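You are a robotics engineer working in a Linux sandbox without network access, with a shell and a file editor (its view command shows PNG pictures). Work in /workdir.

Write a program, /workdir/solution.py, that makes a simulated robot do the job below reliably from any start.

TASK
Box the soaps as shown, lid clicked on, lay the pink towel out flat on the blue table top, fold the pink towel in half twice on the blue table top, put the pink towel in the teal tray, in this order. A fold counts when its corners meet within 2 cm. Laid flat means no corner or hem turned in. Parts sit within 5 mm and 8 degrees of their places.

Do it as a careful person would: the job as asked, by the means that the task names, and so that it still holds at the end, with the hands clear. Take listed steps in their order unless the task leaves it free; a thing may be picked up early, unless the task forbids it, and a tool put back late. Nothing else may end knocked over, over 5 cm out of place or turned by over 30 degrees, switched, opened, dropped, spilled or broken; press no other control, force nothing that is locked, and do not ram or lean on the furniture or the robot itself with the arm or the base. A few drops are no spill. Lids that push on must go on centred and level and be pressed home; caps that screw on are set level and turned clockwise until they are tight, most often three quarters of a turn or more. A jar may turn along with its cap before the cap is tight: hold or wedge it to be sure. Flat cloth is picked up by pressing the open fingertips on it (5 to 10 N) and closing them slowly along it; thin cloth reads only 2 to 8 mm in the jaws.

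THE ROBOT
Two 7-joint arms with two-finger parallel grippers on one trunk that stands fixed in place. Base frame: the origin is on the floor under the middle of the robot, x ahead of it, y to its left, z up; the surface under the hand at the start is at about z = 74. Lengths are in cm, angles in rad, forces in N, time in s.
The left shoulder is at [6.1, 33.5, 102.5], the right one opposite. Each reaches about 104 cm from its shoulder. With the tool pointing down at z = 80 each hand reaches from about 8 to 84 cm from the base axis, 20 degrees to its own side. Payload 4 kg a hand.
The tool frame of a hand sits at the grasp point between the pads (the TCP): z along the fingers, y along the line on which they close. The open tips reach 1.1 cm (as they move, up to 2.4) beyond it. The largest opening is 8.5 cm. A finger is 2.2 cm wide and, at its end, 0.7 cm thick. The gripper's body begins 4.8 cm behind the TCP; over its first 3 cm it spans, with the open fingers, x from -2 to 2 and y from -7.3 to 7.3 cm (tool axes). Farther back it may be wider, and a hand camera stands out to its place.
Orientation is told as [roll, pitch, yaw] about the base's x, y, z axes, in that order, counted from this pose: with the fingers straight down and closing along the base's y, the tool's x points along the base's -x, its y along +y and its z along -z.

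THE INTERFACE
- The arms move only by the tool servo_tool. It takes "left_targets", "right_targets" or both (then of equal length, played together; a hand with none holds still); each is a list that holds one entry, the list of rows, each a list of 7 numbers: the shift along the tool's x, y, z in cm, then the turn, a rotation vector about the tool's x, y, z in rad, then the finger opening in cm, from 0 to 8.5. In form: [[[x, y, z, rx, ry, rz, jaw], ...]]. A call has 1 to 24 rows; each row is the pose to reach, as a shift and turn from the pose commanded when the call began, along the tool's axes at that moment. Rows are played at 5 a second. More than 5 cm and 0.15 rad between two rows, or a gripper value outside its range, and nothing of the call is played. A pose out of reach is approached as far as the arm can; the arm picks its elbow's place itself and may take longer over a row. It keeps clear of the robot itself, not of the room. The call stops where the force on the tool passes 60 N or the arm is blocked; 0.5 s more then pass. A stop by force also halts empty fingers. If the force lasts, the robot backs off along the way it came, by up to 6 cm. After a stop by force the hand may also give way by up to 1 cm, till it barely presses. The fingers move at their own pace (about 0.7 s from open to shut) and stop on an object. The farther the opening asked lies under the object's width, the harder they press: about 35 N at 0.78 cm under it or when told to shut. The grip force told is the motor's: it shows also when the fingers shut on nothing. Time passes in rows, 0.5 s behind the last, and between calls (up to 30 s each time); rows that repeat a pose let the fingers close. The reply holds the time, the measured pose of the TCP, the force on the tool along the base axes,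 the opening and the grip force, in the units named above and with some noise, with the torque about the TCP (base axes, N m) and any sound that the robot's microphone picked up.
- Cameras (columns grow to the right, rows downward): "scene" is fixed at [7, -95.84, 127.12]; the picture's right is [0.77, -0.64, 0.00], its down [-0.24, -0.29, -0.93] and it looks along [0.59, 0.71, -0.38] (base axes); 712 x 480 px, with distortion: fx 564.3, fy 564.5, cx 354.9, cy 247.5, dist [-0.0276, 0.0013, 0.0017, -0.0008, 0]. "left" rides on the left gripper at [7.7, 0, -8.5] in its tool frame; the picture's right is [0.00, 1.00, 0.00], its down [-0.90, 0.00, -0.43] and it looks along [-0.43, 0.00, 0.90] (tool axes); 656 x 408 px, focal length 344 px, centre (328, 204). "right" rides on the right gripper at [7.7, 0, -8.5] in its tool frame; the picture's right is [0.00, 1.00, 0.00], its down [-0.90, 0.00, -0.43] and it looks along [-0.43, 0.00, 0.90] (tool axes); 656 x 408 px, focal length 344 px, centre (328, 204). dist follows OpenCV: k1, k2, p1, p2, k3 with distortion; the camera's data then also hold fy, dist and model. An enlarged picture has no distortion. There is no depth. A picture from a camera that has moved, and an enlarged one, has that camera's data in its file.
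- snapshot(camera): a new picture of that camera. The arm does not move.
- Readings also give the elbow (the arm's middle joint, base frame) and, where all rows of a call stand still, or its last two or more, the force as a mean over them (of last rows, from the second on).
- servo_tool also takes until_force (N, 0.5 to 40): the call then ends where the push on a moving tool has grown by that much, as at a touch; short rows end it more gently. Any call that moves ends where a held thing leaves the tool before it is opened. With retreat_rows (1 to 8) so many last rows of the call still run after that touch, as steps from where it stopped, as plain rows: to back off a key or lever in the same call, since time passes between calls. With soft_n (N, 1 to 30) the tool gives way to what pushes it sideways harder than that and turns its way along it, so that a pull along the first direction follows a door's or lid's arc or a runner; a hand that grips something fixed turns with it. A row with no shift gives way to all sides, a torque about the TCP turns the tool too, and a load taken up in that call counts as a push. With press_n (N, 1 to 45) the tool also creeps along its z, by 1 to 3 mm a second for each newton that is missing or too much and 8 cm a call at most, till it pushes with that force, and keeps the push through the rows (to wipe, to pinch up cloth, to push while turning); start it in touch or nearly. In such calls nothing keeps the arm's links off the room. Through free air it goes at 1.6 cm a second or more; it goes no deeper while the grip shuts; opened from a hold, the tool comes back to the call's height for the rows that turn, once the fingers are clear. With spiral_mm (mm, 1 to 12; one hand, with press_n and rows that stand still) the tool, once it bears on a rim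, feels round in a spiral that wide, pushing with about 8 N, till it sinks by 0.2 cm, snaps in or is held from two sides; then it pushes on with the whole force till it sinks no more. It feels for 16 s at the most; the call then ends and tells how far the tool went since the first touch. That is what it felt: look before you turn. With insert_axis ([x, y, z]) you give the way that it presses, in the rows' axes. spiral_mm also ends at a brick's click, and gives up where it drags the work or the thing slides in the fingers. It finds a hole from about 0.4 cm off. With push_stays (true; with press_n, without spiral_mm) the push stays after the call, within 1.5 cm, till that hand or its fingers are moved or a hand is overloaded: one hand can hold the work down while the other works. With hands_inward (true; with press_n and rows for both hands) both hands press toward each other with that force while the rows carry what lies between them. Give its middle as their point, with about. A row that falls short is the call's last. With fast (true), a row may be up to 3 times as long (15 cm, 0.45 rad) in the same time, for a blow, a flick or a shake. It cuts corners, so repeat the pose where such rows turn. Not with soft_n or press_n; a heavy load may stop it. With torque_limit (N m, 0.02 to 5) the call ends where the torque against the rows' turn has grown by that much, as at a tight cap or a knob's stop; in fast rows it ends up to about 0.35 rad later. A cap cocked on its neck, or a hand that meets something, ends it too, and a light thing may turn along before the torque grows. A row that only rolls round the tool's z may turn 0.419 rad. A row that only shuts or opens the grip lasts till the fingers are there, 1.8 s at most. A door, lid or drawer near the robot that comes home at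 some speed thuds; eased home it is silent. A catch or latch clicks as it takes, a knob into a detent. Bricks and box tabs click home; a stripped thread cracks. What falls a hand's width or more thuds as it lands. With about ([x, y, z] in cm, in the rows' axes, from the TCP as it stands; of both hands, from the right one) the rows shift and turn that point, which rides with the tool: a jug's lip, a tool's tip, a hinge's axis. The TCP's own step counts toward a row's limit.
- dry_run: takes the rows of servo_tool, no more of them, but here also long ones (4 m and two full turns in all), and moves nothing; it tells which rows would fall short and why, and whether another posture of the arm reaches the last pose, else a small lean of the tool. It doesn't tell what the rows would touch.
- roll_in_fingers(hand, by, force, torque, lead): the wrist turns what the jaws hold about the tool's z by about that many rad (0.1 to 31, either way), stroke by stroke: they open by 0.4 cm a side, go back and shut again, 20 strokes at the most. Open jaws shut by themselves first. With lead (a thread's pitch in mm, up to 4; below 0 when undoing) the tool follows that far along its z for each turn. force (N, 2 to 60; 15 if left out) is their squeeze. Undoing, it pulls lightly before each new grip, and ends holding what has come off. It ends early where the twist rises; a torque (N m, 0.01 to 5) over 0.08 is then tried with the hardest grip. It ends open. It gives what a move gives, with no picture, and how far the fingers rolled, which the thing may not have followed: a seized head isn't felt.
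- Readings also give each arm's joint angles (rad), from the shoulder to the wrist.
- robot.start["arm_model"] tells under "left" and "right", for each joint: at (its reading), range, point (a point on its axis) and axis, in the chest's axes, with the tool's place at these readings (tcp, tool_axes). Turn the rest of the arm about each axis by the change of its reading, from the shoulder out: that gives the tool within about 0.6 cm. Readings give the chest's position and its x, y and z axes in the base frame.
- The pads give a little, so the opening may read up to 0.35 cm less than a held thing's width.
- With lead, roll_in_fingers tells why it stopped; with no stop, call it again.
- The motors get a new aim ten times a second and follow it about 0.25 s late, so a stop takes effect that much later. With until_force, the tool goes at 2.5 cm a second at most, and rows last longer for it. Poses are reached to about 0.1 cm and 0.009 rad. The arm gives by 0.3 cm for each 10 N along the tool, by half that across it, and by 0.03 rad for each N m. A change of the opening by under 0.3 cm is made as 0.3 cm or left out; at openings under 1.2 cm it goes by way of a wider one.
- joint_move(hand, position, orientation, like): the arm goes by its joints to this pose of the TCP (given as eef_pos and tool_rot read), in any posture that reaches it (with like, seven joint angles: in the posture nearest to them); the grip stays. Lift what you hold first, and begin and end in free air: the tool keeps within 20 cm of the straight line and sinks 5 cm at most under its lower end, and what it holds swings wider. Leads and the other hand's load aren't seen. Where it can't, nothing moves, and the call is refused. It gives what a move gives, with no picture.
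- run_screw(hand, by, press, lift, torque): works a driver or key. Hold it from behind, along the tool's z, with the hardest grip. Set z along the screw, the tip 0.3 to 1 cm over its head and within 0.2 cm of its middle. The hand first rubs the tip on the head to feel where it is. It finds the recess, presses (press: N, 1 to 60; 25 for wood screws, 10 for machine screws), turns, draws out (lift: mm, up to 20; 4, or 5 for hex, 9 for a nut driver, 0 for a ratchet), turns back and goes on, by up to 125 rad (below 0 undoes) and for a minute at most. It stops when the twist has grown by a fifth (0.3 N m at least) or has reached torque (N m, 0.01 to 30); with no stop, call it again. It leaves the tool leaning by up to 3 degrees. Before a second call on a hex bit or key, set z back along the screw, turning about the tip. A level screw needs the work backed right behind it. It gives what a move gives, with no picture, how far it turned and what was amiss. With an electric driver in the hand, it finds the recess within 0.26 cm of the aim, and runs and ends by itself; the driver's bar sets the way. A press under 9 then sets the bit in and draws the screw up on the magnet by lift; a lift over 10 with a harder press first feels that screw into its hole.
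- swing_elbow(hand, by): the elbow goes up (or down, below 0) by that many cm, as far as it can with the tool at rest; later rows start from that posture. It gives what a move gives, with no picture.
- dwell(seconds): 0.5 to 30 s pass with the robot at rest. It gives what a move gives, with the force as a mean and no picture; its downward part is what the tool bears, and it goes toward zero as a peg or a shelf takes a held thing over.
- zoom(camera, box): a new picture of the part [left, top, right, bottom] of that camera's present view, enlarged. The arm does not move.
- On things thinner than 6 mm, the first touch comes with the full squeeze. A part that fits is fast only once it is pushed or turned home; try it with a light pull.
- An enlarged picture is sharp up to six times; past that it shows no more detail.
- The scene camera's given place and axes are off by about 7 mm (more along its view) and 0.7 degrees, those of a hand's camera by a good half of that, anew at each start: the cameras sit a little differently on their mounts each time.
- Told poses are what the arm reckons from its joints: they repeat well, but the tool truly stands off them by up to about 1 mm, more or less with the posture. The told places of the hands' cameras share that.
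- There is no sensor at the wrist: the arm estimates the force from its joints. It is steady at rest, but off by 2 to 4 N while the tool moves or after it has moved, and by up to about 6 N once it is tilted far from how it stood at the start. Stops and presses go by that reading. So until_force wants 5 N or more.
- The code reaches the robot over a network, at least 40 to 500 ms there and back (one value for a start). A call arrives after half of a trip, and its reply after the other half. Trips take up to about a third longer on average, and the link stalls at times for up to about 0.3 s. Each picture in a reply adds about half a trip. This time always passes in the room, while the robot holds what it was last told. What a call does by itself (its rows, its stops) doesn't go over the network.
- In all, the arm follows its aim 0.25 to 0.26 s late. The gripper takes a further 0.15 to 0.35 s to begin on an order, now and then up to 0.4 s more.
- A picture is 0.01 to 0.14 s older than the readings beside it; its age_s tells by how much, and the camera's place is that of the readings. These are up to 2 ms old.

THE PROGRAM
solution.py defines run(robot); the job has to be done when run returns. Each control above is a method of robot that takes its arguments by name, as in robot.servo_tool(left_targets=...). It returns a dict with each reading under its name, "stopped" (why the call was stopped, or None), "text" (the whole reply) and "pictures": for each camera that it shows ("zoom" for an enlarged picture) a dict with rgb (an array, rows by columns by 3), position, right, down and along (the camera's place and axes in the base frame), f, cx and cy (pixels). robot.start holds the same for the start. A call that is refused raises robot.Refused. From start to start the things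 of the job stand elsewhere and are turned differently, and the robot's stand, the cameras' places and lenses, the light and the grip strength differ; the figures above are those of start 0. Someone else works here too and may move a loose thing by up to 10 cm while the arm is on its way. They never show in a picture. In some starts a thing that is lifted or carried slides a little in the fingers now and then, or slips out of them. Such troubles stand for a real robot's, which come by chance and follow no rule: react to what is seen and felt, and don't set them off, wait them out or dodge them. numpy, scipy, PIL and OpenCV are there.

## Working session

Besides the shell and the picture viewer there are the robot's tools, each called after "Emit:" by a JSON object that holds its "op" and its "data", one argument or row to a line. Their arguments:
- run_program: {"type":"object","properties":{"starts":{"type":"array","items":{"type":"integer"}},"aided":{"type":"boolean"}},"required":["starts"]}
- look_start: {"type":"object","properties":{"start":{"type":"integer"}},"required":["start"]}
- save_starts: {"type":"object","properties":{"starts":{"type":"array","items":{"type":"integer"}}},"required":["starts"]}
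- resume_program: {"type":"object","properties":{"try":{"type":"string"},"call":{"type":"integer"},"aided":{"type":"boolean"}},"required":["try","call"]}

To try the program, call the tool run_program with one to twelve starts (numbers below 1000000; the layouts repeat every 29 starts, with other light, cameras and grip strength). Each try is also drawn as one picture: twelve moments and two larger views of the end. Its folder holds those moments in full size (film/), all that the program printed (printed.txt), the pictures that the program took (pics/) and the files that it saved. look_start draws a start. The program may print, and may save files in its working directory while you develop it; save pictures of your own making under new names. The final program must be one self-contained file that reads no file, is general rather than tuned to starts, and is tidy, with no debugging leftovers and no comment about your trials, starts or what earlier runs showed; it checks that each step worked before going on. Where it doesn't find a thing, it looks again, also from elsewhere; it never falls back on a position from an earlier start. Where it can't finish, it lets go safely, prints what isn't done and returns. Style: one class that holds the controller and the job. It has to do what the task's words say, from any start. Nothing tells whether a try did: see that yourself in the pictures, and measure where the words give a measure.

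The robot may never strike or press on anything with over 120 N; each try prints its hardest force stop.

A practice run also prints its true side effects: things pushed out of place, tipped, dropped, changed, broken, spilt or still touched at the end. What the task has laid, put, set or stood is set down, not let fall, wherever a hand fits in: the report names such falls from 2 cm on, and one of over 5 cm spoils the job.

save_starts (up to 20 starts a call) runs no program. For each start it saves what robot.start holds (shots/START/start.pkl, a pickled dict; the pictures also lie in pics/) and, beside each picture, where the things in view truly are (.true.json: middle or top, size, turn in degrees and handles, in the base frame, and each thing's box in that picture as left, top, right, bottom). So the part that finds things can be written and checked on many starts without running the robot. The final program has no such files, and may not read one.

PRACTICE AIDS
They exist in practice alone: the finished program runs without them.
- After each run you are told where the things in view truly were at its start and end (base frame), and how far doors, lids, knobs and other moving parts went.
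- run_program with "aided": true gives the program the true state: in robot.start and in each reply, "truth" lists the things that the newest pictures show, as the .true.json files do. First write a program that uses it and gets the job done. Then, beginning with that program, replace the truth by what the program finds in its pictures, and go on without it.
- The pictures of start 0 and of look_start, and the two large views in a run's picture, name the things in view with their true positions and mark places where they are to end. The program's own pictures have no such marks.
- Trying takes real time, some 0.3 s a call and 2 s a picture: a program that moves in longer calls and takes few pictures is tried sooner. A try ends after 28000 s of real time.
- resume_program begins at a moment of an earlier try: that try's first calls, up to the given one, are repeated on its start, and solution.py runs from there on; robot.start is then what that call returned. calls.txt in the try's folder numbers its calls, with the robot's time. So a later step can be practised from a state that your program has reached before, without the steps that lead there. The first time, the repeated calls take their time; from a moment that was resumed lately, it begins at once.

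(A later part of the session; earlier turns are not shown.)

```bash
cd /workdir; cat src/f_soap.py
```

```text
    # ------------------------------------------------------------------ handling parts

    def grasp_yaw(self, part, point, jaw):
        """Of the two ways round to hold a part there, the one that is clear and easy for the wrist."""
        easy = self.easy_yaw("left", point)
        first = nearest(yaw_of(part.frame) + GRIPS.get(part.kind, GRIPS["lid"]).yaw, easy, PI)
        yaws = [yaw for yaw in (first, first - PI, first + PI) if abs(yaw - easy) < 2.5]
        rooms = [self.hand_room(point, yaw, UPRIGHT, jaw, besides=[part], cloth=False) for yaw in yaws]
        return yaws[np.minimum(rooms, 1.0).argmax()]

    def grasp(self, part):
        """The pose in which to take the part, and how much room the hand has there."""
        grip = GRIPS.get(part.kind, GRIPS["lid"])
        middle = carry(part.frame, [0, 0, grip.tips])
        point = middle + [0, 0, tip_length(grip.tight + 0.8)]
        yaw = self.grasp_yaw(part, point, grip.wide)
        besides = [part, self.dish] if self.is_in_dish(part) else [part]
        for jaw in (grip.wide, grip.wide - 0.6, grip.wide - 1.2):
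            room = self.hand_room(point, yaw, UPRIGHT, jaw, besides=besides)
            if room > 0.5:
                break
        return Record(point=point, yaw=yaw, jaw=jaw,
                      possible=room > 0.1 and self.reaches("left", [*point[:2], HOVER]))

    def is_in_dish(self, part):
        return (abs(carry(np.linalg.inv(self.dish.frame), part.frame[:3, 3])[:2]) < (8, 4)).all()

    def refit(self, view, thing):
        """Puts the thing where this view shows it, at or near its last place; tells whether it is there."""
        before = thing.frame
        slacks = [ON_TABLE] if thing.kind in ("dish", "tray", "box") else [ON_TABLE, ASKEW]
        for searching in (False, True):
            others = [other for other in self.loose if other is not thing and other.kind == thing.kind]
            starts = [before]
            if searching:
                starts = [found.frame for found in self.spot([view], thing.kind, 2, before[:3, 3])]
            for start in sorted(starts, key=lambda start: np.linalg.norm((start - before)[:2, 3])):
                if searching and any(np.linalg.norm((start - other.frame)[:2, 3]) < 2 for other in others):
                    continue
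                thing.frame = start
                for slack in slacks:
                    self.fit([view], [thing], slack, (16, 8, 4, 2))
                    if thing.match > 0.62 and thing.visible > 0.35:
                        return True
        thing.frame = before
        return False

    def hover(self, part):
        """Looks at the part from close above till it is where the hand is; tells whether it was found."""
        if carry(np.linalg.inv(self.leaflet), part.frame[:3, 3])[0] > -14:
            self.check_leaflet()
        for _ in range(4):
            grasp = self.grasp(part)
            point = [*grasp.point[:2], HOVER]
            self.get_ready("left", HOVER)
            if self.reaches("left", point) and self.hand_room(point, grasp.yaw, UPRIGHT, OPEN, cloth=False) > 0.3:
                self.travel("left", point, grasp.yaw, jaw=OPEN)
                self.view = self.look("left")
            else:
                self.view = self.overlook("left", point, 107, 0.55)
            if not self.refit(self.view, part):
                self.view = self.overlook("left", point)
                if not self.refit(self.view, part):
                    return False
            elif np.linalg.norm(part.frame[:2, 3] - point[:2]) < 1.5:
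                return True
        return False

    def fetch_near(self, part):
        """Finds the part and, where the hand cannot get round it, first slides it to where it can."""
        for _ in range(4):
            if not self.hover(part):
                return False
            if self.grasp(part).possible:
                return True
            self.slide(part)
        return False

    def footprint(self, part, place):
        size = KINDS[part.kind].size
        x, y = np.meshgrid(np.linspace(-0.5, 0.5, 9) * size[0], np.linspace(-0.5, 0.5, 3) * size[1])
        return carry(place, np.stack([x.ravel(), y.ravel(), np.full(x.size, 0.5)], axis=1))

    def free_at(self, part, place):
        """The room round a part that lay there, the table's edges counted."""
        points = self.footprint(part, place)
        return min(self.room(points, [part]).min(), points[:, 0].min() - self.table.near,
                   self.table.left - points[:, 1].max())

    def plan_slide(self, part):
        """The shift to the nearest free place within reach or, where no straight way leads to one, into the open."""
        start, goals = part.frame, []
        cramped = min(self.free_at(part, start), 1.0) - 0.3
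        for angle in np.arange(0, 2 * PI, PI / 24):
            for distance in np.arange(1.5, 30, 1.5):
                place = shifted(start, heading(angle) * distance)
                free, part.frame = self.free_at(part, place), place
                if free < cramped:
                    break
                if free > 1.0 and self.reaches("left", place[:3, 3] + [1.2, 0, 10]) and self.grasp(part).possible:
                    goals.append((distance + 12 * max(0, 2.5 - free), *heading(angle) * distance, 0))
                    if free > 2.5:
                        break
                elif free > 1.0 and distance > 4:
                    away = np.linalg.norm(place[:3, 3] - self.shoulder["left"])
                    goals.append((100 + away - min(free, 6), *heading(angle) * distance, 0))
        part.frame = start
        if not goals:
            raise RuntimeError(f"the {part.kind} cannot be got at")
        return np.array(min(goals)[1:])

    def slide(self, part):
        """Draws a part to where it can be taken, with the shut fingertips on its top."""
        shift = self.plan_slide(part)
        top = carry(part.frame, [2.0, 0, 0.5] if part.kind == "grid" else [0, 0, KINDS[part.kind].size[2]])
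        lean = self.lean_to_reach("left", top + [0, 0, 7])
        # Leaning fingers touch with their near edge, and a part that is drawn by its front half tips over.
        top += [*0.9 * unit(lean), 0] - 0.5 * unit(shift)
        point = top - tip_length(0) * tool_axes(0, lean)[:, 2]
        easy = self.easy_yaw("left", point)
        yaw = max(easy + np.array([0, 0.5, -0.5, 1, -1, 1.57, -1.57, 2.1, -2.1]), key=lambda yaw: min(
            [2.0] + [self.hand_room(point + share * shift, yaw, lean, 0, besides=[part], cloth=False)
                     for share in (0, 0.5, 1)]))
        above = point + [0, 0, 4]
        self.travel("left", above + [0, 0, 3], yaw, self.lean_to_reach("left", above + [0, 0, 3]), 0)
        self.go("left", dict(at=point + [0, 0, 1.5], lean=lean))
        lowest = point - [0, 0, 2.2 if part.kind == "dish" else 0.8]
        touched = not self.go("left", dict(at=lowest), pace=0.4, until_force=5)
        if touched:
            self.go("left", dict(by=shift), pace=0.8, press_n=self.bear_down(["left"], 6))
            part.frame = shifted(part.frame, shift)
        self.go("left", dict(by=[0, 0, 5]))

    def pick(self, part):
        """Takes the part up and tells whether it is held."""
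        if not self.fetch_near(part):
            return False
        grasp = self.grasp(part)
        self.go("left", dict(at=[*grasp.point[:2], max(grasp.point[2] + 3.5, TABLE + 7)], yaw=grasp.yaw, lean=UPRIGHT,
                             jaw=grasp.jaw), rows=3, rest=2)
        self.go("left", dict(at=grasp.point), pace=0.5, until_force=9)
        if self.position("left")[2] > grasp.point[2] + 0.5:
            self.rise("left", HOVER)
            return False
        self.go("left", dict(jaw=GRIPS[part.kind].tight), rows=4, rest=3)
        self.grip = np.linalg.inv(self.tool("left")) @ part.frame
        self.grip[1, 3] = 0
        self.grip[:3, :3] = Rotation.align_vectors(
            [[0, 1, 0], [0, 0, 1]], [np.round(self.grip[1, :3]), self.grip[2, :3]], [np.inf, 1])[0].as_matrix()
        self.held = part
        self.grip_seen = self.see_held(self.grip)[0]
        if not self.holds_part():
            return False
        if np.linalg.norm((self.grip_seen - self.grip)[:3, 3]) > 0.45:
            self.grip = self.grip_seen
        part.frame = self.tool("left") @ self.grip
        return self.lift_held()

    def carry_height(self, part):
        return TABLE + (1.2 if part.kind == "box" else CARRY + 0.4 * (part.kind == "lid"))

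    def shift_held(self, place, yaw=None, **options):
        """Moves the held part to this frame, or that frame turned half round; tells whether it got there.

        With a yaw for the hand it is a long way, which leads round what stands there.
        """
        wanted = self.pose("left")[3] if yaw is None else yaw
        tools = [place @ nudge([0, 0, 0, 0, 0, half]) @ np.linalg.inv(self.grip) for half in (0, PI)]
        tool = min(tools, key=lambda tool: abs(nearest(yaw_and_lean(tool[:3, :3])[0] - wanted, 0)))
        turned, lean = yaw_and_lean(tool[:3, :3])
        if yaw is None:
            arrived = self.go("left", dict(at=tool[:3, 3], yaw=turned, lean=lean), **options)
        else:
            arrived = self.travel("left", tool[:3, 3], turned, lean, besides=[self.dish], pace=2.5)
        self.held.frame = self.tool("left") @ self.grip
        return arrived

    def lift_held(self, height=None):
        """Holds the part level where it is, at this height or the one for carrying."""
        part = self.held
        level = lying(part.frame[:2, 3], yaw_of(part.frame), height or self.carry_height(part))
        return abs(level - part.frame).max() < 0.15 or self.shift_held(level, pace=1.5)

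    def placing_yaw(self, place):
        return self.grasp_yaw(Record(kind=self.held.kind, frame=place), place[:3, 3] + [0, 0, 3], self.jaw["left"])

    def bring_over(self, place, yaw):
        """Carries the held part to this frame, low, but over the towel if that lies on the way."""
        passed = np.linspace(self.held.frame[:3, 3], place[:3, 3], 12)[2:-2, None, :2]
        reach = np.hypot(*KINDS[self.held.kind].size[:2]) / 2
        if len(self.cloth) and np.linalg.norm(passed - self.cloth, axis=2).min() < reach - 3.5:
            high = TABLE + 7
            return self.lift_held(high) and self.shift_held(raised(place, high), yaw) and self.shift_held(place)
        return self.shift_held(place, yaw)

    def see_held(self, grip):
        """The held part's frame in the tool's, as a new view has it, and that view."""
        part, view = self.held, self.look("left")
        part.frame = self.tool("left") @ grip
        slack = [0.1, 0.7, 0.7, 0.15, 0.01, 0.01] if part.kind == "grid" else [0.7, 0.05, 0.7, 0.01, 0.15, 0.01]
        self.fit([view], [part], np.array(slack), (30, 15, 7, 3, 2))
        return np.linalg.inv(self.tool("left")) @ part.frame, view

    def holds_part(self):
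        return self.held.match > 0.5 and abs(self.width("left") - GRIPS[self.held.kind].width) < 0.25

    def inspect_held(self):
        """Follows how the part has slid in the fingers. Gives a view without it, or None where it is gone."""
        part, (seen, view) = self.held, self.see_held(self.grip_seen)
        slip = np.linalg.inv(self.grip_seen) @ seen
        if not self.holds_part() or np.linalg.norm(slip[:3, 3]) > 2.5:
            return None
        if Rotation.from_matrix(slip[:3, :3]).magnitude() < 0.07:
            slip[:3, :3] = np.eye(3)
        if np.linalg.norm(slip[:3, 3]) < 0.17:
            slip[:3, 3] = 0
        self.grip, self.grip_seen = self.grip @ slip, self.grip_seen @ slip
        for piece in KINDS[part.kind].pieces:
            self.hide(view, carry(part.frame, piece), 0.15)
        part.frame = self.tool("left") @ self.grip
        return view

    def let_go(self):
        """Opens the fingers where they are and draws them up."""
        part, self.held = self.held, None
        part.frame = self.tool("left") @ self.grip
        self.go("left", dict(jaw=GRIPS[part.kind].loose), rows=3, rest=2)
        x, y, z = self.position("left")
        self.go("left", dict(by=[0, 0, 2.5]), dict(at=[x, y, max(HOVER, z + 3)]), pace=1.5)

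    def lower_held(self, place):
        """Lowers the held part to this frame till it touches; gives how far above it that was."""
        self.lift_held()
        self.shift_held(raised(place, self.held.frame[2, 3]), pace=2, rows=2, rest=1)
        self.shift_held(place, pace=0.4, until_force=7)
        return self.held.frame[2, 3] - place[2, 3]

    def put_aside(self):
        """Sets the held part down on the nearest free spot."""
        part = self.held
        places = [lying(part.frame[:2, 3] + heading(angle) * distance, yaw_of(part.frame))
                  for distance in range(0, 30, 3) for angle in np.arange(0, 2 * PI, PI / 6)]
        free = (place for place in places
                if self.free_at(part, place) > 3 and self.reaches("left", place[:3, 3] + [0, 0, 10]))
        place = next(free, places[0])
        self.lower_held(raised(place, TABLE - 0.3))
        self.let_go()

    # ------------------------------------------------------------------ the soap box

    def box_soaps(self):
        for name, seat in [("grid", GRID_SEAT)] + [("soap", seat) for seat in SOAP_SEATS] + [("lid", LID_SEAT)]:
            self.install(name, seat)
            self.seated.append((name, seat))

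    def install(self, name, seat):
        for attempt in range(6):
            parts = [part for part in self.loose if part.kind == name]
            if not parts or not self.fetch_dish(first=not self.seated or attempt > 0):
                self.look_round()
                continue
            part = min(parts, key=lambda part: np.linalg.norm((part.frame - self.dish.frame)[:2, 3]))
            if self.pick(part) and self.insert(seat):
                self.let_go()
                if self.close_lid(part) if name == "lid" else self.sits(part, seat):
                    self.loose = [other for other in self.loose if other is not part]
                    return
            else:
                if self.held is not None:
                    self.put_aside() if self.inspect_held() else self.let_go()
                self.look_round()
        raise RuntimeError(f"the {name} does not sit in its place")

    def fetch_dish(self, first):
        """Sees to it that the dish is known closely and stands where the hand can work over it."""
        return not first and self.grasp(self.dish).possible or self.keeping_ends(self.fetch_near, self.dish)

    def keeping_ends(self, find, *arguments):
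        """Runs a search for the dish so that its ends keep their names."""
        before = yaw_of(self.dish.frame)
        found = find(*arguments)
        self.dish.frame = lying(self.dish.frame[:2, 3], nearest(yaw_of(self.dish.frame), before, PI))
        return found

    def insert(self, seat):
        """Carries the held part to the dish and lowers it into its seat; tells whether it went in."""
        for _ in range(4):
            before = self.dish.frame
            self.bring_over(*self.lookout(before @ nudge([*seat, 0, 0, 0])))
            view = self.inspect_held()
            if view is None or not self.keeping_ends(self.follow_dish, view) or not self.grasp(self.dish).possible:
                return False
            change = np.linalg.inv(before) @ self.dish.frame
            if np.linalg.norm(change[:2, 3]) > 1 or abs(yaw_of(change)) > 0.12:
                continue
            if np.linalg.norm(change[:2, 3]) < 0.3 and abs(yaw_of(change)) < 0.025:
                self.dish.frame = before @ lying(change[:2, 3] / 2, yaw_of(change) / 2, 0)
            if self.seat_held(self.dish.frame @ nudge([*seat, 0, 0, 0])):
                return True
            self.lift_held()
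        return False

    def lookout(self, seat):
        """Where to hold the part near this seat so that it does not hide the dish, and the hand's yaw."""
        part, place = self.held, raised(seat, self.carry_height(self.held))
        yaw = self.placing_yaw(place)
        if part.kind == "grid":
            return shifted(place, 6 * heading(yaw)), yaw

        def worth(side):
            point = side[:3, 3] + [0, 0, 3.5]
            for_hand = self.hand_room(point, yaw, UPRIGHT, self.jaw["left"], cloth=False)
            room = min(self.free_at(part, side), for_hand + 2, 3)
            return self.reaches("left", point), room, -np.linalg.norm((side - part.frame)[:2, 3])

        return max((place @ nudge([0, side, 0, 0, 0, 0]) for side in (9.5, -9.5)), key=worth), yaw

    def seat_held(self, place):
        """Lowers the held part into this seat, feeling round where it meets the rim; tells whether it is in."""
        if self.held.kind == "soap":
            # The fingertips stay over the rim, which is narrower than they stand.
            tips = carry(np.linalg.inv(self.grip), [0, 0, tip_length(self.width("left"))])[2]
            return self.lower_held(raised(place, max(place[2, 3] + 0.1, TABLE + 2.35 - tips))) < 0.45
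        self.sounds = ""
        gap = self.lower_held(raised(place, place[2, 3] - 0.1))
        for feeling in ({}, dict(spiral_mm=5)):
            if 0.7 < gap < 2.5:
                self.go("left", {}, rows=5, press_n=8, **feeling)
                self.held.frame = self.tool("left") @ self.grip
                gap = (self.held.frame - place)[2, 3]
        if gap < 0.7 and self.held.kind == "lid":
            self.go("left", {}, rows=8, press_n=20)
        return gap < 0.7

    def follow_dish(self, view):
        """Finds the dish from the loaded hand, if need be by looking round low over the table."""
        if self.refit(view, self.dish):
            return True
        start, views = self.held.frame, [view]
        for step in ([7, 7], [7, -7], [-7, -7], [-7, 7]):
            place = shifted(start, step)
            if self.reaches("left", place[:3, 3] + [0, 0, 4]) and self.free_at(self.held, place) > 0:
                self.shift_held(place, pace=2.5)
                views.append(self.inspect_held())
                if views[-1] is None:
                    return False
                for found in self.spot(views, "dish", 1, self.dish.frame[:3, 3]):
                    self.dish.frame = found.frame
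                    return True
        return False

    def sits(self, part, seat):
        """Looks whether the part lies level in its seat."""
        self.go("left", dict(at=[*self.dish.frame[:2, 3], HOVER], jaw=OPEN, lean=UPRIGHT), rest=1)
        self.view = self.look("left")
        if not self.keeping_ends(self.refit, self.view, self.dish) and not self.keeping_ends(self.hover, self.dish):
            return False
        place = part.frame = self.dish.frame @ nudge([*seat, 0, 0, 0])
        if part.kind == "grid":
            ridge = np.array([[[0, y, 2.75] for y in np.linspace(-1.8, 1.8, 12)]])
            return any(self.vote([self.view], ["white"], carry(place, ridge + [x, 0, 0])).mean() > 0.4
                       for x in (-0.2, 0, 0.2))
        self.fit([self.view], [part], ON_TABLE / 10, (8, 4, 2))
        off = np.linalg.inv(place) @ part.frame
        return part.match > 0.6 and (abs(off[:2, 3]) < 0.5).all() and abs(yaw_of(off)) < 0.12

    def close_lid(self, lid):
        """Presses the lid home with the fingertips till it has clicked."""
        for along, force in ((0, 28), (4.5, 28), (-4.5, 28), (0, 40)):
            if "snap" in self.sounds or "click" in self.sounds:
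                self.dish = Record(kind="box", frame=self.dish.frame)
                return True
            top = carry(self.dish.frame, [along, 0, 4.0 + tip_length(0)])
            self.go("left", dict(at=top + [0, 0, 3], jaw=0), rows=4, rest=2)
            self.go("left", dict(at=top), pace=0.4, until_force=6)
            self.go("left", {}, rows=8, press_n=force)
            self.go("left", dict(by=[0, 0, 3]))
        return False

    def park_box(self):
        """Takes the shut box by its lid to the side of the towel's lane; tells whether there was need to."""
        box, edge = self.dish, self.lane + TOWEL[0] / 2
        place = lying((self.table.near + 17, min(self.table.left - 6, edge + 13)), 0)
        for tries in range(4):
            if not self.hover(box):
                self.dish = box = next(iter(self.spot(self.views_round(), "box", 1)), box)
            elif self.footprint(box, box.frame)[:, 1].min() > min(edge + 8, place[1, 3] - 4.5):
                return tries > 0
            elif self.pick(box):
                self.bring_over(raised(place, self.carry_height(box)), self.placing_yaw(place))
                if self.inspect_held():
                    self.lower_held(raised(place, TABLE - 0.3))
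            if self.held is not None:
                self.let_go()
        raise RuntimeError("the box is in the towel's way")
```

```bash
cd /workdir; cat src/g_towel_eye.py src/h_towel.py
```

```text
    # ------------------------------------------------------------------ seeing the towel

    def see_towel(self, height=TABLE + 0.5, overhang=3.0):
        """The towel's outline at this height, from as many views as it takes to see all of it."""
        cells = self.cells((self.table.near - overhang, -60), (self.table.near + 52, self.table.left), height)
        search = [(self.table.near + 18, y) for y in (0, 25, -18)]
        views, target = [], self.cloth.mean(axis=0) if len(self.cloth) else search[0]
        for _ in range(5):
            views.append(self.overlook("left", (target[0] + 1, max(target[1], -15)), 115))
            towel = self.trace_towel(views, cells)
            if towel is not None and towel.unseen is None:
                break
            target = search[len(views) % 3] if towel is None else towel.unseen
        if towel is None:
            raise RuntimeError("the towel is not to be seen")
        self.cloth = towel.area
        cells[..., 2] = TABLE + 3.5
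        towel.tray, towel.box = (
            cells[::2, ::2][ndimage.binary_opening(self.vote(views, [colour], cells) > 0.5, iterations=4)[::2, ::2], :2]
            for colour in ("teal", "yellow"))
        towel.box = towel.box[towel.box[:, 0] > self.table.near + 3]
        towel.box = towel.box[np.linalg.norm(towel.box - self.dish.frame[:2, 3], axis=1) < 22]
        towel.tray = towel.tray[np.linalg.norm(towel.tray - self.tray.frame[:2, 3], axis=1) < 28]
        self.clutter = np.concatenate([towel.tray, towel.box])
        return towel

    def trace_towel(self, views, cells):
        """The outline (anticlockwise, CELL apart), how sharply it turns, and where stripes end on it."""
        pink = ndimage.binary_opening(self.vote(views, ["pink"], cells) > 0)
        mask = cv2.morphologyEx(pink.astype(np.uint8), cv2.MORPH_CLOSE, np.ones((9, 9))) > 0
        mask = ndimage.binary_fill_holes(largest(mask & (self.vote(views, ["blue", "teal"], cells) <= 0)))
        if mask.sum() * CELL ** 2 < 60:
            return None
        cut = ndimage.binary_dilation(mask, iterations=2) & (self.vote(views, [], cells) == 0)
        border = max(cv2.findContours(mask.astype(np.uint8), cv2.RETR_EXTERNAL, cv2.CHAIN_APPROX_NONE)[0], key=len)
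        border = ndimage.gaussian_filter1d(cells[border[::-1, 0, 1], border[::-1, 0, 0], :2], 1.0, axis=0, mode="wrap")
        border = border if cv2.contourArea(border.astype(np.float32), True) > 0 else border[::-1]
        run = np.r_[0, np.cumsum(np.linalg.norm(np.diff(border, axis=0), axis=1))]
        outline = np.stack([np.interp(np.arange(0, run[-1], CELL), run, part) for part in border.T], axis=1)
        before, after = outline - np.roll(outline, 9, axis=0), np.roll(outline, -9, axis=0) - outline
        bend = nearest(bearing(after.T) - bearing(before.T), 0)
        inward = heading(bearing(before.T) + (bend + PI) / 2).T
        outline -= inward * CELL / 2
        probes = at_height(outline[:, None] + inward[:, None] * np.array([[0.7], [1.1], [1.5]]), cells[0, 0, 2])
        redness = np.max([np.where(self.sample(view.hidden, pixels, 1.0) < 0.5,
                                   self.sample(np.log(view.rgb[..., 0] / view.rgb[..., 1]), pixels), -1)
                          for view in views for pixels in [self.project(view, probes)]], axis=0).mean(axis=1)
        pale, count = ndimage.label(ndimage.uniform_filter1d(redness, 3) < 0.6 * np.median(redness))
        return Record(outline=outline, bend=bend, inward=inward, area=cells[::4, ::4][mask[::4, ::4], :2],
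                      stripes=[int(np.flatnonzero(pale == k + 1).mean()) for k in range(count)],
                      unseen=cells[cut, :2].mean(axis=0) if cut.sum() > 4 else None, views=views)

    @staticmethod
    def likeliest_hem(towel, suspects):
        """The two outline points, anticlockwise, that are likeliest the corners of one hem, rather of a long one.

        They are sharp, a hem's length apart with the stripe half way, far enough apart for two hands, and
        not near points that have let down before.
        """
        bend, count = towel.bend, len(towel.outline)
        peaks = np.flatnonzero((bend == ndimage.maximum_filter1d(bend, 21, mode="wrap")) & (bend > 0.3))

        def worth(ends):
            length, *marks = (np.array([ends[1], *towel.stripes]) - ends[0]) % count * CELL
            halves = np.array([99.0] + [part for mark in marks if mark < length for part in (mark, length - mark)])
            size = max(np.exp(-((halves - 0.49 * hem) / 2) ** 2).max() - ((length - 0.96 * hem) / 7) ** 2 - dislike
                       for hem, dislike in zip(TOWEL, (0, 0.9)))
            passed = bend[peaks][((peaks - ends[0]) % count * CELL < length) & (peaks != ends[0])]
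            doubts = sum(np.linalg.norm(towel.outline[end] - point) < 5.5 for end in ends for point in suspects)
            crowded = max(16 - pdist(towel.outline[list(ends)])[0], 0)
            sharp = np.minimum(bend[list(ends)], 1.45).sum()
            return 1.5 * sharp + size - np.maximum(passed - 0.6, 0).sum() - 0.5 * doubts - crowded

        return max(itertools.permutations(peaks, 2), key=worth)

    @staticmethod
    def quadrangle(towel):
        """The outline as four sides between its corners: near left, near right, far right, far left.

        Each corner lies where the last stretches of its two hems meet; gaps tell how much cloth is missing there.
        """
        outline, count = towel.outline, len(towel.outline)
        box = cv2.boxPoints(cv2.minAreaRect(outline.astype(np.float32))).astype(float)
        box = box[np.argsort((bearing((box - box.mean(axis=0)).T) - PI / 2) % (2 * PI))]
        tips = [int(np.argmax(outline @ (unit(box[k] - box[k - 1]) + unit(box[k] - box[k - 3])))) for k in range(4)]
        corners, stray = [], 0.0
        for tip, following in zip(tips, tips[1:] + tips[:1]):
            hems = [outline[(tip + way * np.arange(4, 22)) % count] for way in (-1, 1)]
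            normals = np.array([np.linalg.svd(hem - hem.mean(axis=0))[2][1] for hem in hems])
            offsets = [normal @ hem.mean(axis=0) for normal, hem in zip(normals, hems)]
            corner = np.linalg.lstsq(normals, offsets, rcond=None)[0]
            corners.append(corner if np.linalg.norm(corner - outline[tip]) < 1.5 else outline[tip])
            side = np.roll(outline, -tip, axis=0)[:(following - tip) % count + 1] - outline[tip]
            stray = max(stray, abs(side @ leftward(unit(side[-1]))).max())
        corners = np.array(corners)
        return Record(corners=corners, gaps=np.linalg.norm(corners - outline[tips], axis=1), stray=stray,
                      bends=towel.bend[tips], sides=np.linalg.norm(np.roll(corners, -1, axis=0) - corners, axis=1))

    def see_corner(self, hand, corner, outwards, top):
        """Traces a near corner in an enlarged view from outside it."""
        self.get_ready(hand)
        self.travel(hand, [*corner + np.array([7, 2]) @ outwards, 99], bearing(-outwards[1]), jaw=OPEN, rest=2)
        x, y = self.project(self.look(hand), [*corner - 2 * outwards.sum(axis=0), top])
        box = [int(value) for value in (x - 130, max(y - 80, 0), x + 130, max(y - 80, 0) + 160)]
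        view = self.develop(hand, self.call("zoom", camera=hand, box=box)["pictures"]["zoom"])
        return self.trace_corner(view, corner, outwards, top)

    def trace_corner(self, view, corner, outwards, top):
        """The places that the cloth covers near a corner with these two outward ways, and its top layer's corner.

        Seen from outside, each hem is a dark line: the top layer reaches as far as the first ones.
        """
        offsets = np.mgrid[-7:4:0.05, -7:4:0.05].transpose(1, 2, 0)
        places = corner + offsets @ outwards
        middle, upper = (self.project(view, at_height(places + slant @ outwards, height))
                         for slant, height in zip(HEM_SLANTS, ((TABLE + top) / 2, top)))
        cloth, layer = (self.sample(view.masks["pink"], pixels) > 0.5 for pixels in (middle, upper))
        light = np.log(self.sample(view.rgb[..., 0], upper, 1.0))
        for image, inside in ((light, layer), (light.T, layer.T)):
            smooth = ndimage.gaussian_filter(image, (0.8, 3))
            inside[3:-1] &= smooth[:-4] - smooth[4:] < 0.07
        cloth, layer = (ndimage.binary_opening(mask, np.ones((9, 9))) for mask in (cloth, layer))
        cloth, layer = (np.vstack([places[0, 0], places[mask]])
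                        for mask in (largest(cloth), largest(layer, offsets.max(axis=-1) < -5)))
        return cloth, outermost(layer, outwards.sum(axis=0))

    def layer_corners(self, hand, corner, outwards, top, covered=(), tucked=()):
        """The corners of the hidden layers, then the top one, then the two that stand out most.

        Covered corners are given by their places, tucked ones from the top corner; both are kept within the outline.
        """
        cloth, upper = self.see_corner(hand, corner, outwards, top)
        near = np.vstack([cloth[np.linalg.norm(cloth - upper, axis=1) < 3.5], upper])
        hidden = [*covered, *(upper + offset @ outwards for offset in tucked)]
        return np.array([cloth[np.linalg.norm(cloth - point, axis=1).argmin()] for point in hidden] + [upper]
                        + [outermost(near, heading(angle) @ outwards) for angle in (0.35, PI / 2 - 0.35)])

    def corners_meet(self, points, stage):
        """Holds them to a stricter limit than the task's, which eases toward it in the last attempts."""
        return pdist(points).max() < max(MEETING[stage], 2.0 - 0.06 * (ATTEMPTS - 1 - self.attempt))

    # ------------------------------------------------------------------ handling cloth

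    @staticmethod
    def hem_bite(point, inward, yaw, depth=2.3, jaw=4.5, lean=0.1):
        """A bite on a hem: the inner finger stays at this depth while the outer one scoops the hem up against it.

        A bite has the hand's yaw, lean and opening, and where the TCP is with the fingers open and with them shut.
        """
        anchor = point + depth * inward
        wide, shut = (anchor - inward * (tip_length(gap) * math.sin(lean) + gap / 2 * math.cos(lean))
                      for gap in (jaw, 0.5))
        return Record(open=wide, shut=shut, jaw=jaw, lean=inward * lean, yaw=nearest(bearing(inward) + PI / 2, yaw, PI))

    def bite_room(self, bite):
        return self.hand_room([*bite.open, TABLE + tip_length(bite.jaw)], bite.yaw, bite.lean, bite.jaw,
                              besides=[self.tray, self.dish], cloth=False)

    def pinch(self, bites, force, height):
        """Presses the open fingertips on the cloth and shuts them; gives the hands that have caught nothing."""
        for hand in bites:
            self.get_ready(hand)
        for hand, bite in bites.items():
            self.travel(hand, self.drawn_in(hand, [*bite.open, 86], bite.lean), bite.yaw, bite.lean, bite.jaw)
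        self.move({hand: [dict(at=[*bite.open, height])] for hand, bite in bites.items()}, pace=1.5, until_force=12)
        if any(np.linalg.norm(self.position(hand)[:2] - bite.open) > 2.5 for hand, bite in bites.items()):
            self.release(bites)
            return list(bites)
        force = self.bear_down(bites, force)
        for rows in (int(min(bite.jaw for bite in bites.values()) / 0.37), 5, 5):
            ways = {hand: [dict(at=[*bite.shut, self.position(hand)[2] + 0.1], jaw=0)] for hand, bite in bites.items()}
            if self.move(ways, rows=rows, rest=2, press_n=force):
                break
        self.move({hand: [dict(by=[0, 0, 1.5])] for hand in bites}, rows=2, rest=1)
        empty = [hand for hand in bites if not self.hold_cloth([hand])]
        if empty:
            self.release(bites)
        return empty

    def hold_cloth(self, hands):
        return all(self.width(hand) > 0.12 for hand in hands)

    def lead(self, ways, **options):
        """Moves hands that hold cloth through their waypoints; tells whether they still hold it."""
        for _ in range(3):
            if self.move(ways, **options) or not self.hold_cloth(ways):
                break
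            ways = {hand: way[-1:] for hand, way in ways.items()}
        return self.hold_cloth(ways)

    def release(self, hands, jaw=4.0):
        self.move({hand: [dict(jaw=jaw)] for hand in hands}, rows=4, rest=2)
        self.move({hand: [dict(by=[0, 0, 2]), dict(by=[0, 0, 7])] for hand in hands}, pace=2)

    def stroke(self, strokes, force, top):
        """Slides cloth under the shut fingertips. Each hand is given a point on it and a shift."""
        for hand in strokes:
            self.get_ready(hand)
        for hand, (point, _) in strokes.items():
            self.travel(hand, [*point, 86], -SIDE[hand] * PI / 2, self.lean_to_reach(hand, [*point, 86]), 0)
        self.move({hand: [dict(at=[*point, top + 3])] for hand, (point, _) in strokes.items()}, pace=2)
        force = self.bear_down(strokes, force)
        self.move({hand: [dict(by=[*shift, 0])] for hand, (_, shift) in strokes.items()},
                  pace=0.4, rest=1, press_n=force)
        self.move({hand: [dict(by=[0, 0, 1.5]), dict(by=[0, 0, 6])] for hand in strokes}, pace=2)

    # ------------------------------------------------------------------ laying the towel out

    def find_tray(self):
        """Finds the tray anew and gives a view of it."""
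        for point, height in [(self.tray.frame[:2, 3], 104)] + [((self.table.near + 22, y), 112) for y in (-45, -25)]:
            view = self.overlook("right", point, height)
            if self.refit(self.without_towel(view), self.tray):
                return view
        raise RuntimeError("the tray is not to be seen")

    @staticmethod
    def without_towel(view):
        towel = ndimage.binary_dilation(ndimage.binary_opening(view.masks["pink"]), iterations=4)
        return Record(**dict(vars(view), hidden=view.hidden | towel))

    def make_room(self, towel):
        """Keeps the towel's lane clear of the tray, and takes the box out of it; tells whether it was out."""
        tray, box = (spots[spots[:, 0] < self.far_line() + 4, 1] for spots in (towel.tray, towel.box))
        self.lane = np.clip(tray.max(initial=-99) + 4 + TOWEL[0] / 2, self.lane, 17)
        if box.min(initial=99) > self.lane + TOWEL[0] / 2 + 5:
            return True
        self.clutter = towel.tray
        return not self.park_box()

    def far_line(self):
        """Where the far hem is to lie: the near one on the table, the hands clear of the leaflet and within reach."""
        foot = carry(self.leaflet, np.linspace(*LEAFLET_HULL[:2], 15))
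        front = foot[abs(foot[:, 1] - self.lane) < TOWEL[0] / 2 + 4, 0].min(initial=200)
        x, y, _ = self.shoulder["right"]
        reach = x + math.sqrt(REACH ** 2 - (self.lane - TOWEL[0] / 2 - y) ** 2) - 4
        return self.table.near + np.clip(min(front - 2.8, reach) - self.table.near, 30.3, 33.5)

    def spread_towel(self):
        """Lays the towel out by two corners and smooths it, over and over till it is flat; gives its corners."""
        tugs, suspects = 0, []
        for _ in range(30):
            self.stand_by("right")
            if not tugs:
                self.check_leaflet()
            towel = self.see_towel()
            shape = self.quadrangle(towel)
            clear = shape.corners[:, 0].max() < self.far_line() + 2.5
            if tugs and clear and self.is_spread(shape, 1.0) and shape.corners[:, 0].min() > self.table.near - 0.3:
                return shape.corners
            if not self.make_room(towel):
                continue
            if tugs < 2 and clear and self.is_spread(shape, 3.2):
                self.smooth_out(shape.corners)
                tugs += 1
                continue
            tugs = 0
            if (self.beyond_rim(towel.area) < -1).mean() > 0.2:
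                self.take_out(towel)
            elif (towel.outline[:, 0] < self.table.near + 0.6).sum() * CELL > 6:
                self.draw_clear(towel, towel.outline[towel.outline[:, 0].argmin()])
            else:
                suspects = self.take_and_lay(towel, suspects)
        raise RuntimeError("the towel does not lie flat")

    @staticmethod
    def is_spread(shape, slack):
        """Whether the outline has the towel's size and four whole corners."""
        return (abs(shape.sides - np.tile(TOWEL, 2) - 0.3).max() < slack and shape.gaps.max() < 0.6 + slack / 5
                and shape.stray < 1 + slack / 2)

    def take_and_lay(self, towel, suspects):
        """One try at laying the towel out; gives the points that are not to be trusted as corners next time."""
        ends = self.likeliest_hem(towel, suspects)
        first, last = towel.outline[list(ends)]
        # With the corners one behind the other, the hand on their side takes the far one.
        hands = HANDS if (first - last) @ [0.3 * np.sign(first[1] + last[1]), 1] > 0 else HANDS[::-1]
        bites = {}
        for hand, end, way in zip(hands, ends, (1, -1)):
            misses = sum(np.linalg.norm(towel.outline[end] - point) < 3 for point in suspects)
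            choices = [self.corner_bite(hand, towel, end, way, pointed) for pointed in (True, False)]
            bites[hand] = choices[(misses + (towel.bend[end] < 1.7)) % 2]
        cramped = [bite for bite in bites.values() if self.bite_room(bite) < 0.7]
        if cramped:
            self.draw_clear(towel, cramped[0].open)
            return []
        empty = self.pinch(bites, 7.5, TABLE + 5.5)
        if empty:
            return suspects + [point for hand, point in zip(hands, (first, last)) if hand in empty]
        self.lay_out(bites)
        left, right = (self.position(hand)[:2] for hand in HANDS)
        return [] if np.linalg.norm(left - right) < TOWEL[1] else 2 * [left, right]

    def corner_bite(self, hand, towel, end, way, pointed):
        """A bite across a pointed corner, or on the hem that runs this way round from a square one.

        Its heading is the hand's yaw once the hem is stretched from left to right, and its ease the turn
        with which the corner lies down square.
        """
        point, facing = towel.outline[end], -SIDE[hand] * PI / 2
        if pointed:
            line = towel.inward[end]
            bite = Record(open=point + 1.6 * line, shut=point + 1.6 * line, jaw=5.5, lean=UPRIGHT, ease=PI / 4)
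        else:
            hem = np.roll(towel.outline, -end, axis=0)
            line = unit(hem[16 * way] - hem[4 * way])
            bite = self.hem_bite(point + 1.8 * line, way * leftward(line), 0)
            bite.ease = 0.0
        swing, easy = nearest(bearing(line) - facing, 0), self.easy_yaw(hand, point)
        bite.heading = min((facing, facing + PI), key=lambda yaw: max(abs(nearest(yaw, easy) + swing - easy), 2.2))
        bite.yaw = bite.heading + swing
        if not self.reaches(hand, [*point, 86], bite.lean):
            bite.lean = self.lean_to_reach(hand, [*point, 86])
            bite.open, bite.shut = bite.open - 2.2 * bite.lean, bite.shut - 2.2 * bite.lean
        return bite

    def draw_clear(self, towel, corner):
        """Slides the heap toward the middle of its lane, away from what this corner lies against."""
        middle = towel.area.mean(axis=0)
        way = unit(np.array([self.table.near + 17, self.lane]) - corner)
        self.stroke({"left": ((2 * middle + corner) / 3, 7 * way)}, 6, TABLE + 4)

    def beyond_rim(self, points):
        """How far these points lie outside the tray's rim; below zero inside it."""
        inside = (points - self.tray.frame[:2, 3]) @ self.tray.frame[:2, :2]
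        return (abs(inside) - KINDS["tray"].size[:2] / 2).max(axis=1)

    def take_out(self, towel):
        """Lifts the towel out of the tray by the top layer's near left corner, so that it falls open."""
        self.stand_by("left")
        self.find_tray()
        firm = np.minimum(KDTree(towel.outline).query(towel.area)[0], abs(self.beyond_rim(towel.area)))
        point = towel.area[np.argmax(towel.area @ [-1, 1] + 9 * np.minimum(firm, 3))] + [1, 0]
        if not self.pinch({"right": self.top_bite("right", point, [1, 0], 4.0)}, 6, TABLE + 7):
            self.lead({"right": [dict(at=[*self.tray.frame[:2, 3], TABLE + 25]), dict(by=[0, 0, 24])]}, pace=2)
            self.trail("right")

    def lay_out(self, bites):
        """Hangs the stretched towel over the table's edge and draws it up onto the top."""
        def both(*stations):
            return {hand: [dict(at=[self.table.near + x, self.lane + SIDE[hand] * half, z], lean=(lean, 0),
                                yaw=bite.heading - SIDE[hand] * bite.ease * eased) for x, z, lean, eased in stations]
                    for hand, bite in bites.items()}

        half = np.clip(np.linalg.norm(self.position("left") - self.position("right")), 26, 30) / 2
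        above = {hand: self.position(hand) + [0, 0, 12] for hand in HANDS}
        self.lead({hand: [dict(at=point, lean=self.lean_to_reach(hand, point))] for hand, point in above.items()})
        self.lead(both((16, 111, 0.2, 0)))
        slack = None
        while half < 23.5 and self.hold_cloth(HANDS):
            half += 0.7
            self.lead(both((16, 111, 0.2, 0)), rest=2)
            pull = (self.reading["right_force"][1] - self.reading["left_force"][1]) / 2
            slack = pull if slack is None else min(slack, pull)
            if pull > min(slack + 2.5, 5):
                break
        half = min(half - 0.3, TOWEL[0] / 2 + 0.3)
        reach = self.far_line() - self.table.near - 3.5
        if self.hold_cloth(HANDS) and self.lead(both((-2, 110, 0, 0)), pace=2.5):
            self.lead(both((-2, 92, 0, 0), (5, 86, 0, 0), (15, 80, 0, 0), (24, 78, 0, 0.4), (reach, 77.2, 0, 1)),
                      pace=2.5)
        if all(self.position(hand)[2] < 80 for hand in HANDS):
            self.move({hand: [dict(jaw=6)] for hand in HANDS}, rows=12, press_n=self.bear_down(HANDS, 5))
            self.release(HANDS, 6)
        else:
            self.trail(max(HANDS, key=lambda hand: (self.hold_cloth([hand]), not self.is_wound_up(hand))))
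        self.cloth = np.array([[self.far_line() - TOWEL[1] / 2, self.lane]])

    def trail(self, hand):
        """Lays the towel down on the table from this hand alone."""
        other = HANDS[hand == "left"]
        self.go(other, dict(jaw=OPEN), rows=3, rest=2)
        self.stand_by(other)
        near, side = self.table.near, SIDE[hand]
        self.lead({hand: [dict(at=[near + 10, self.lane - 4 * side, 116], lean=(0.2, 0))]}, pace=2.5)
        self.lead({hand: [dict(at=[near + 14, self.lane, 96]),
                          dict(at=[near + 26, self.lane + 14 * side, 78.5], lean=UPRIGHT)]}, pace=2.5)
        self.release([hand])
        self.cloth = np.array([[near + 18, self.lane]])

    def smooth_out(self, corners):
        """Draws the far corners outward under the shut fingertips, which pulls ridges flat."""
        strokes = {}
        for hand, k in zip(HANDS, (3, 2)):
            outward = unit(unit(corners[k] - corners[k - 1]) + unit(corners[k] - corners[k - 3]))
            ahead = np.clip(self.far_line() - corners[k, 0], 0.8, 6)
            strokes[hand] = corners[k] - 1.8 * outward, [ahead, 1.8 * SIDE[hand]]
        self.stroke(strokes, 4, TABLE + 0.6)
```

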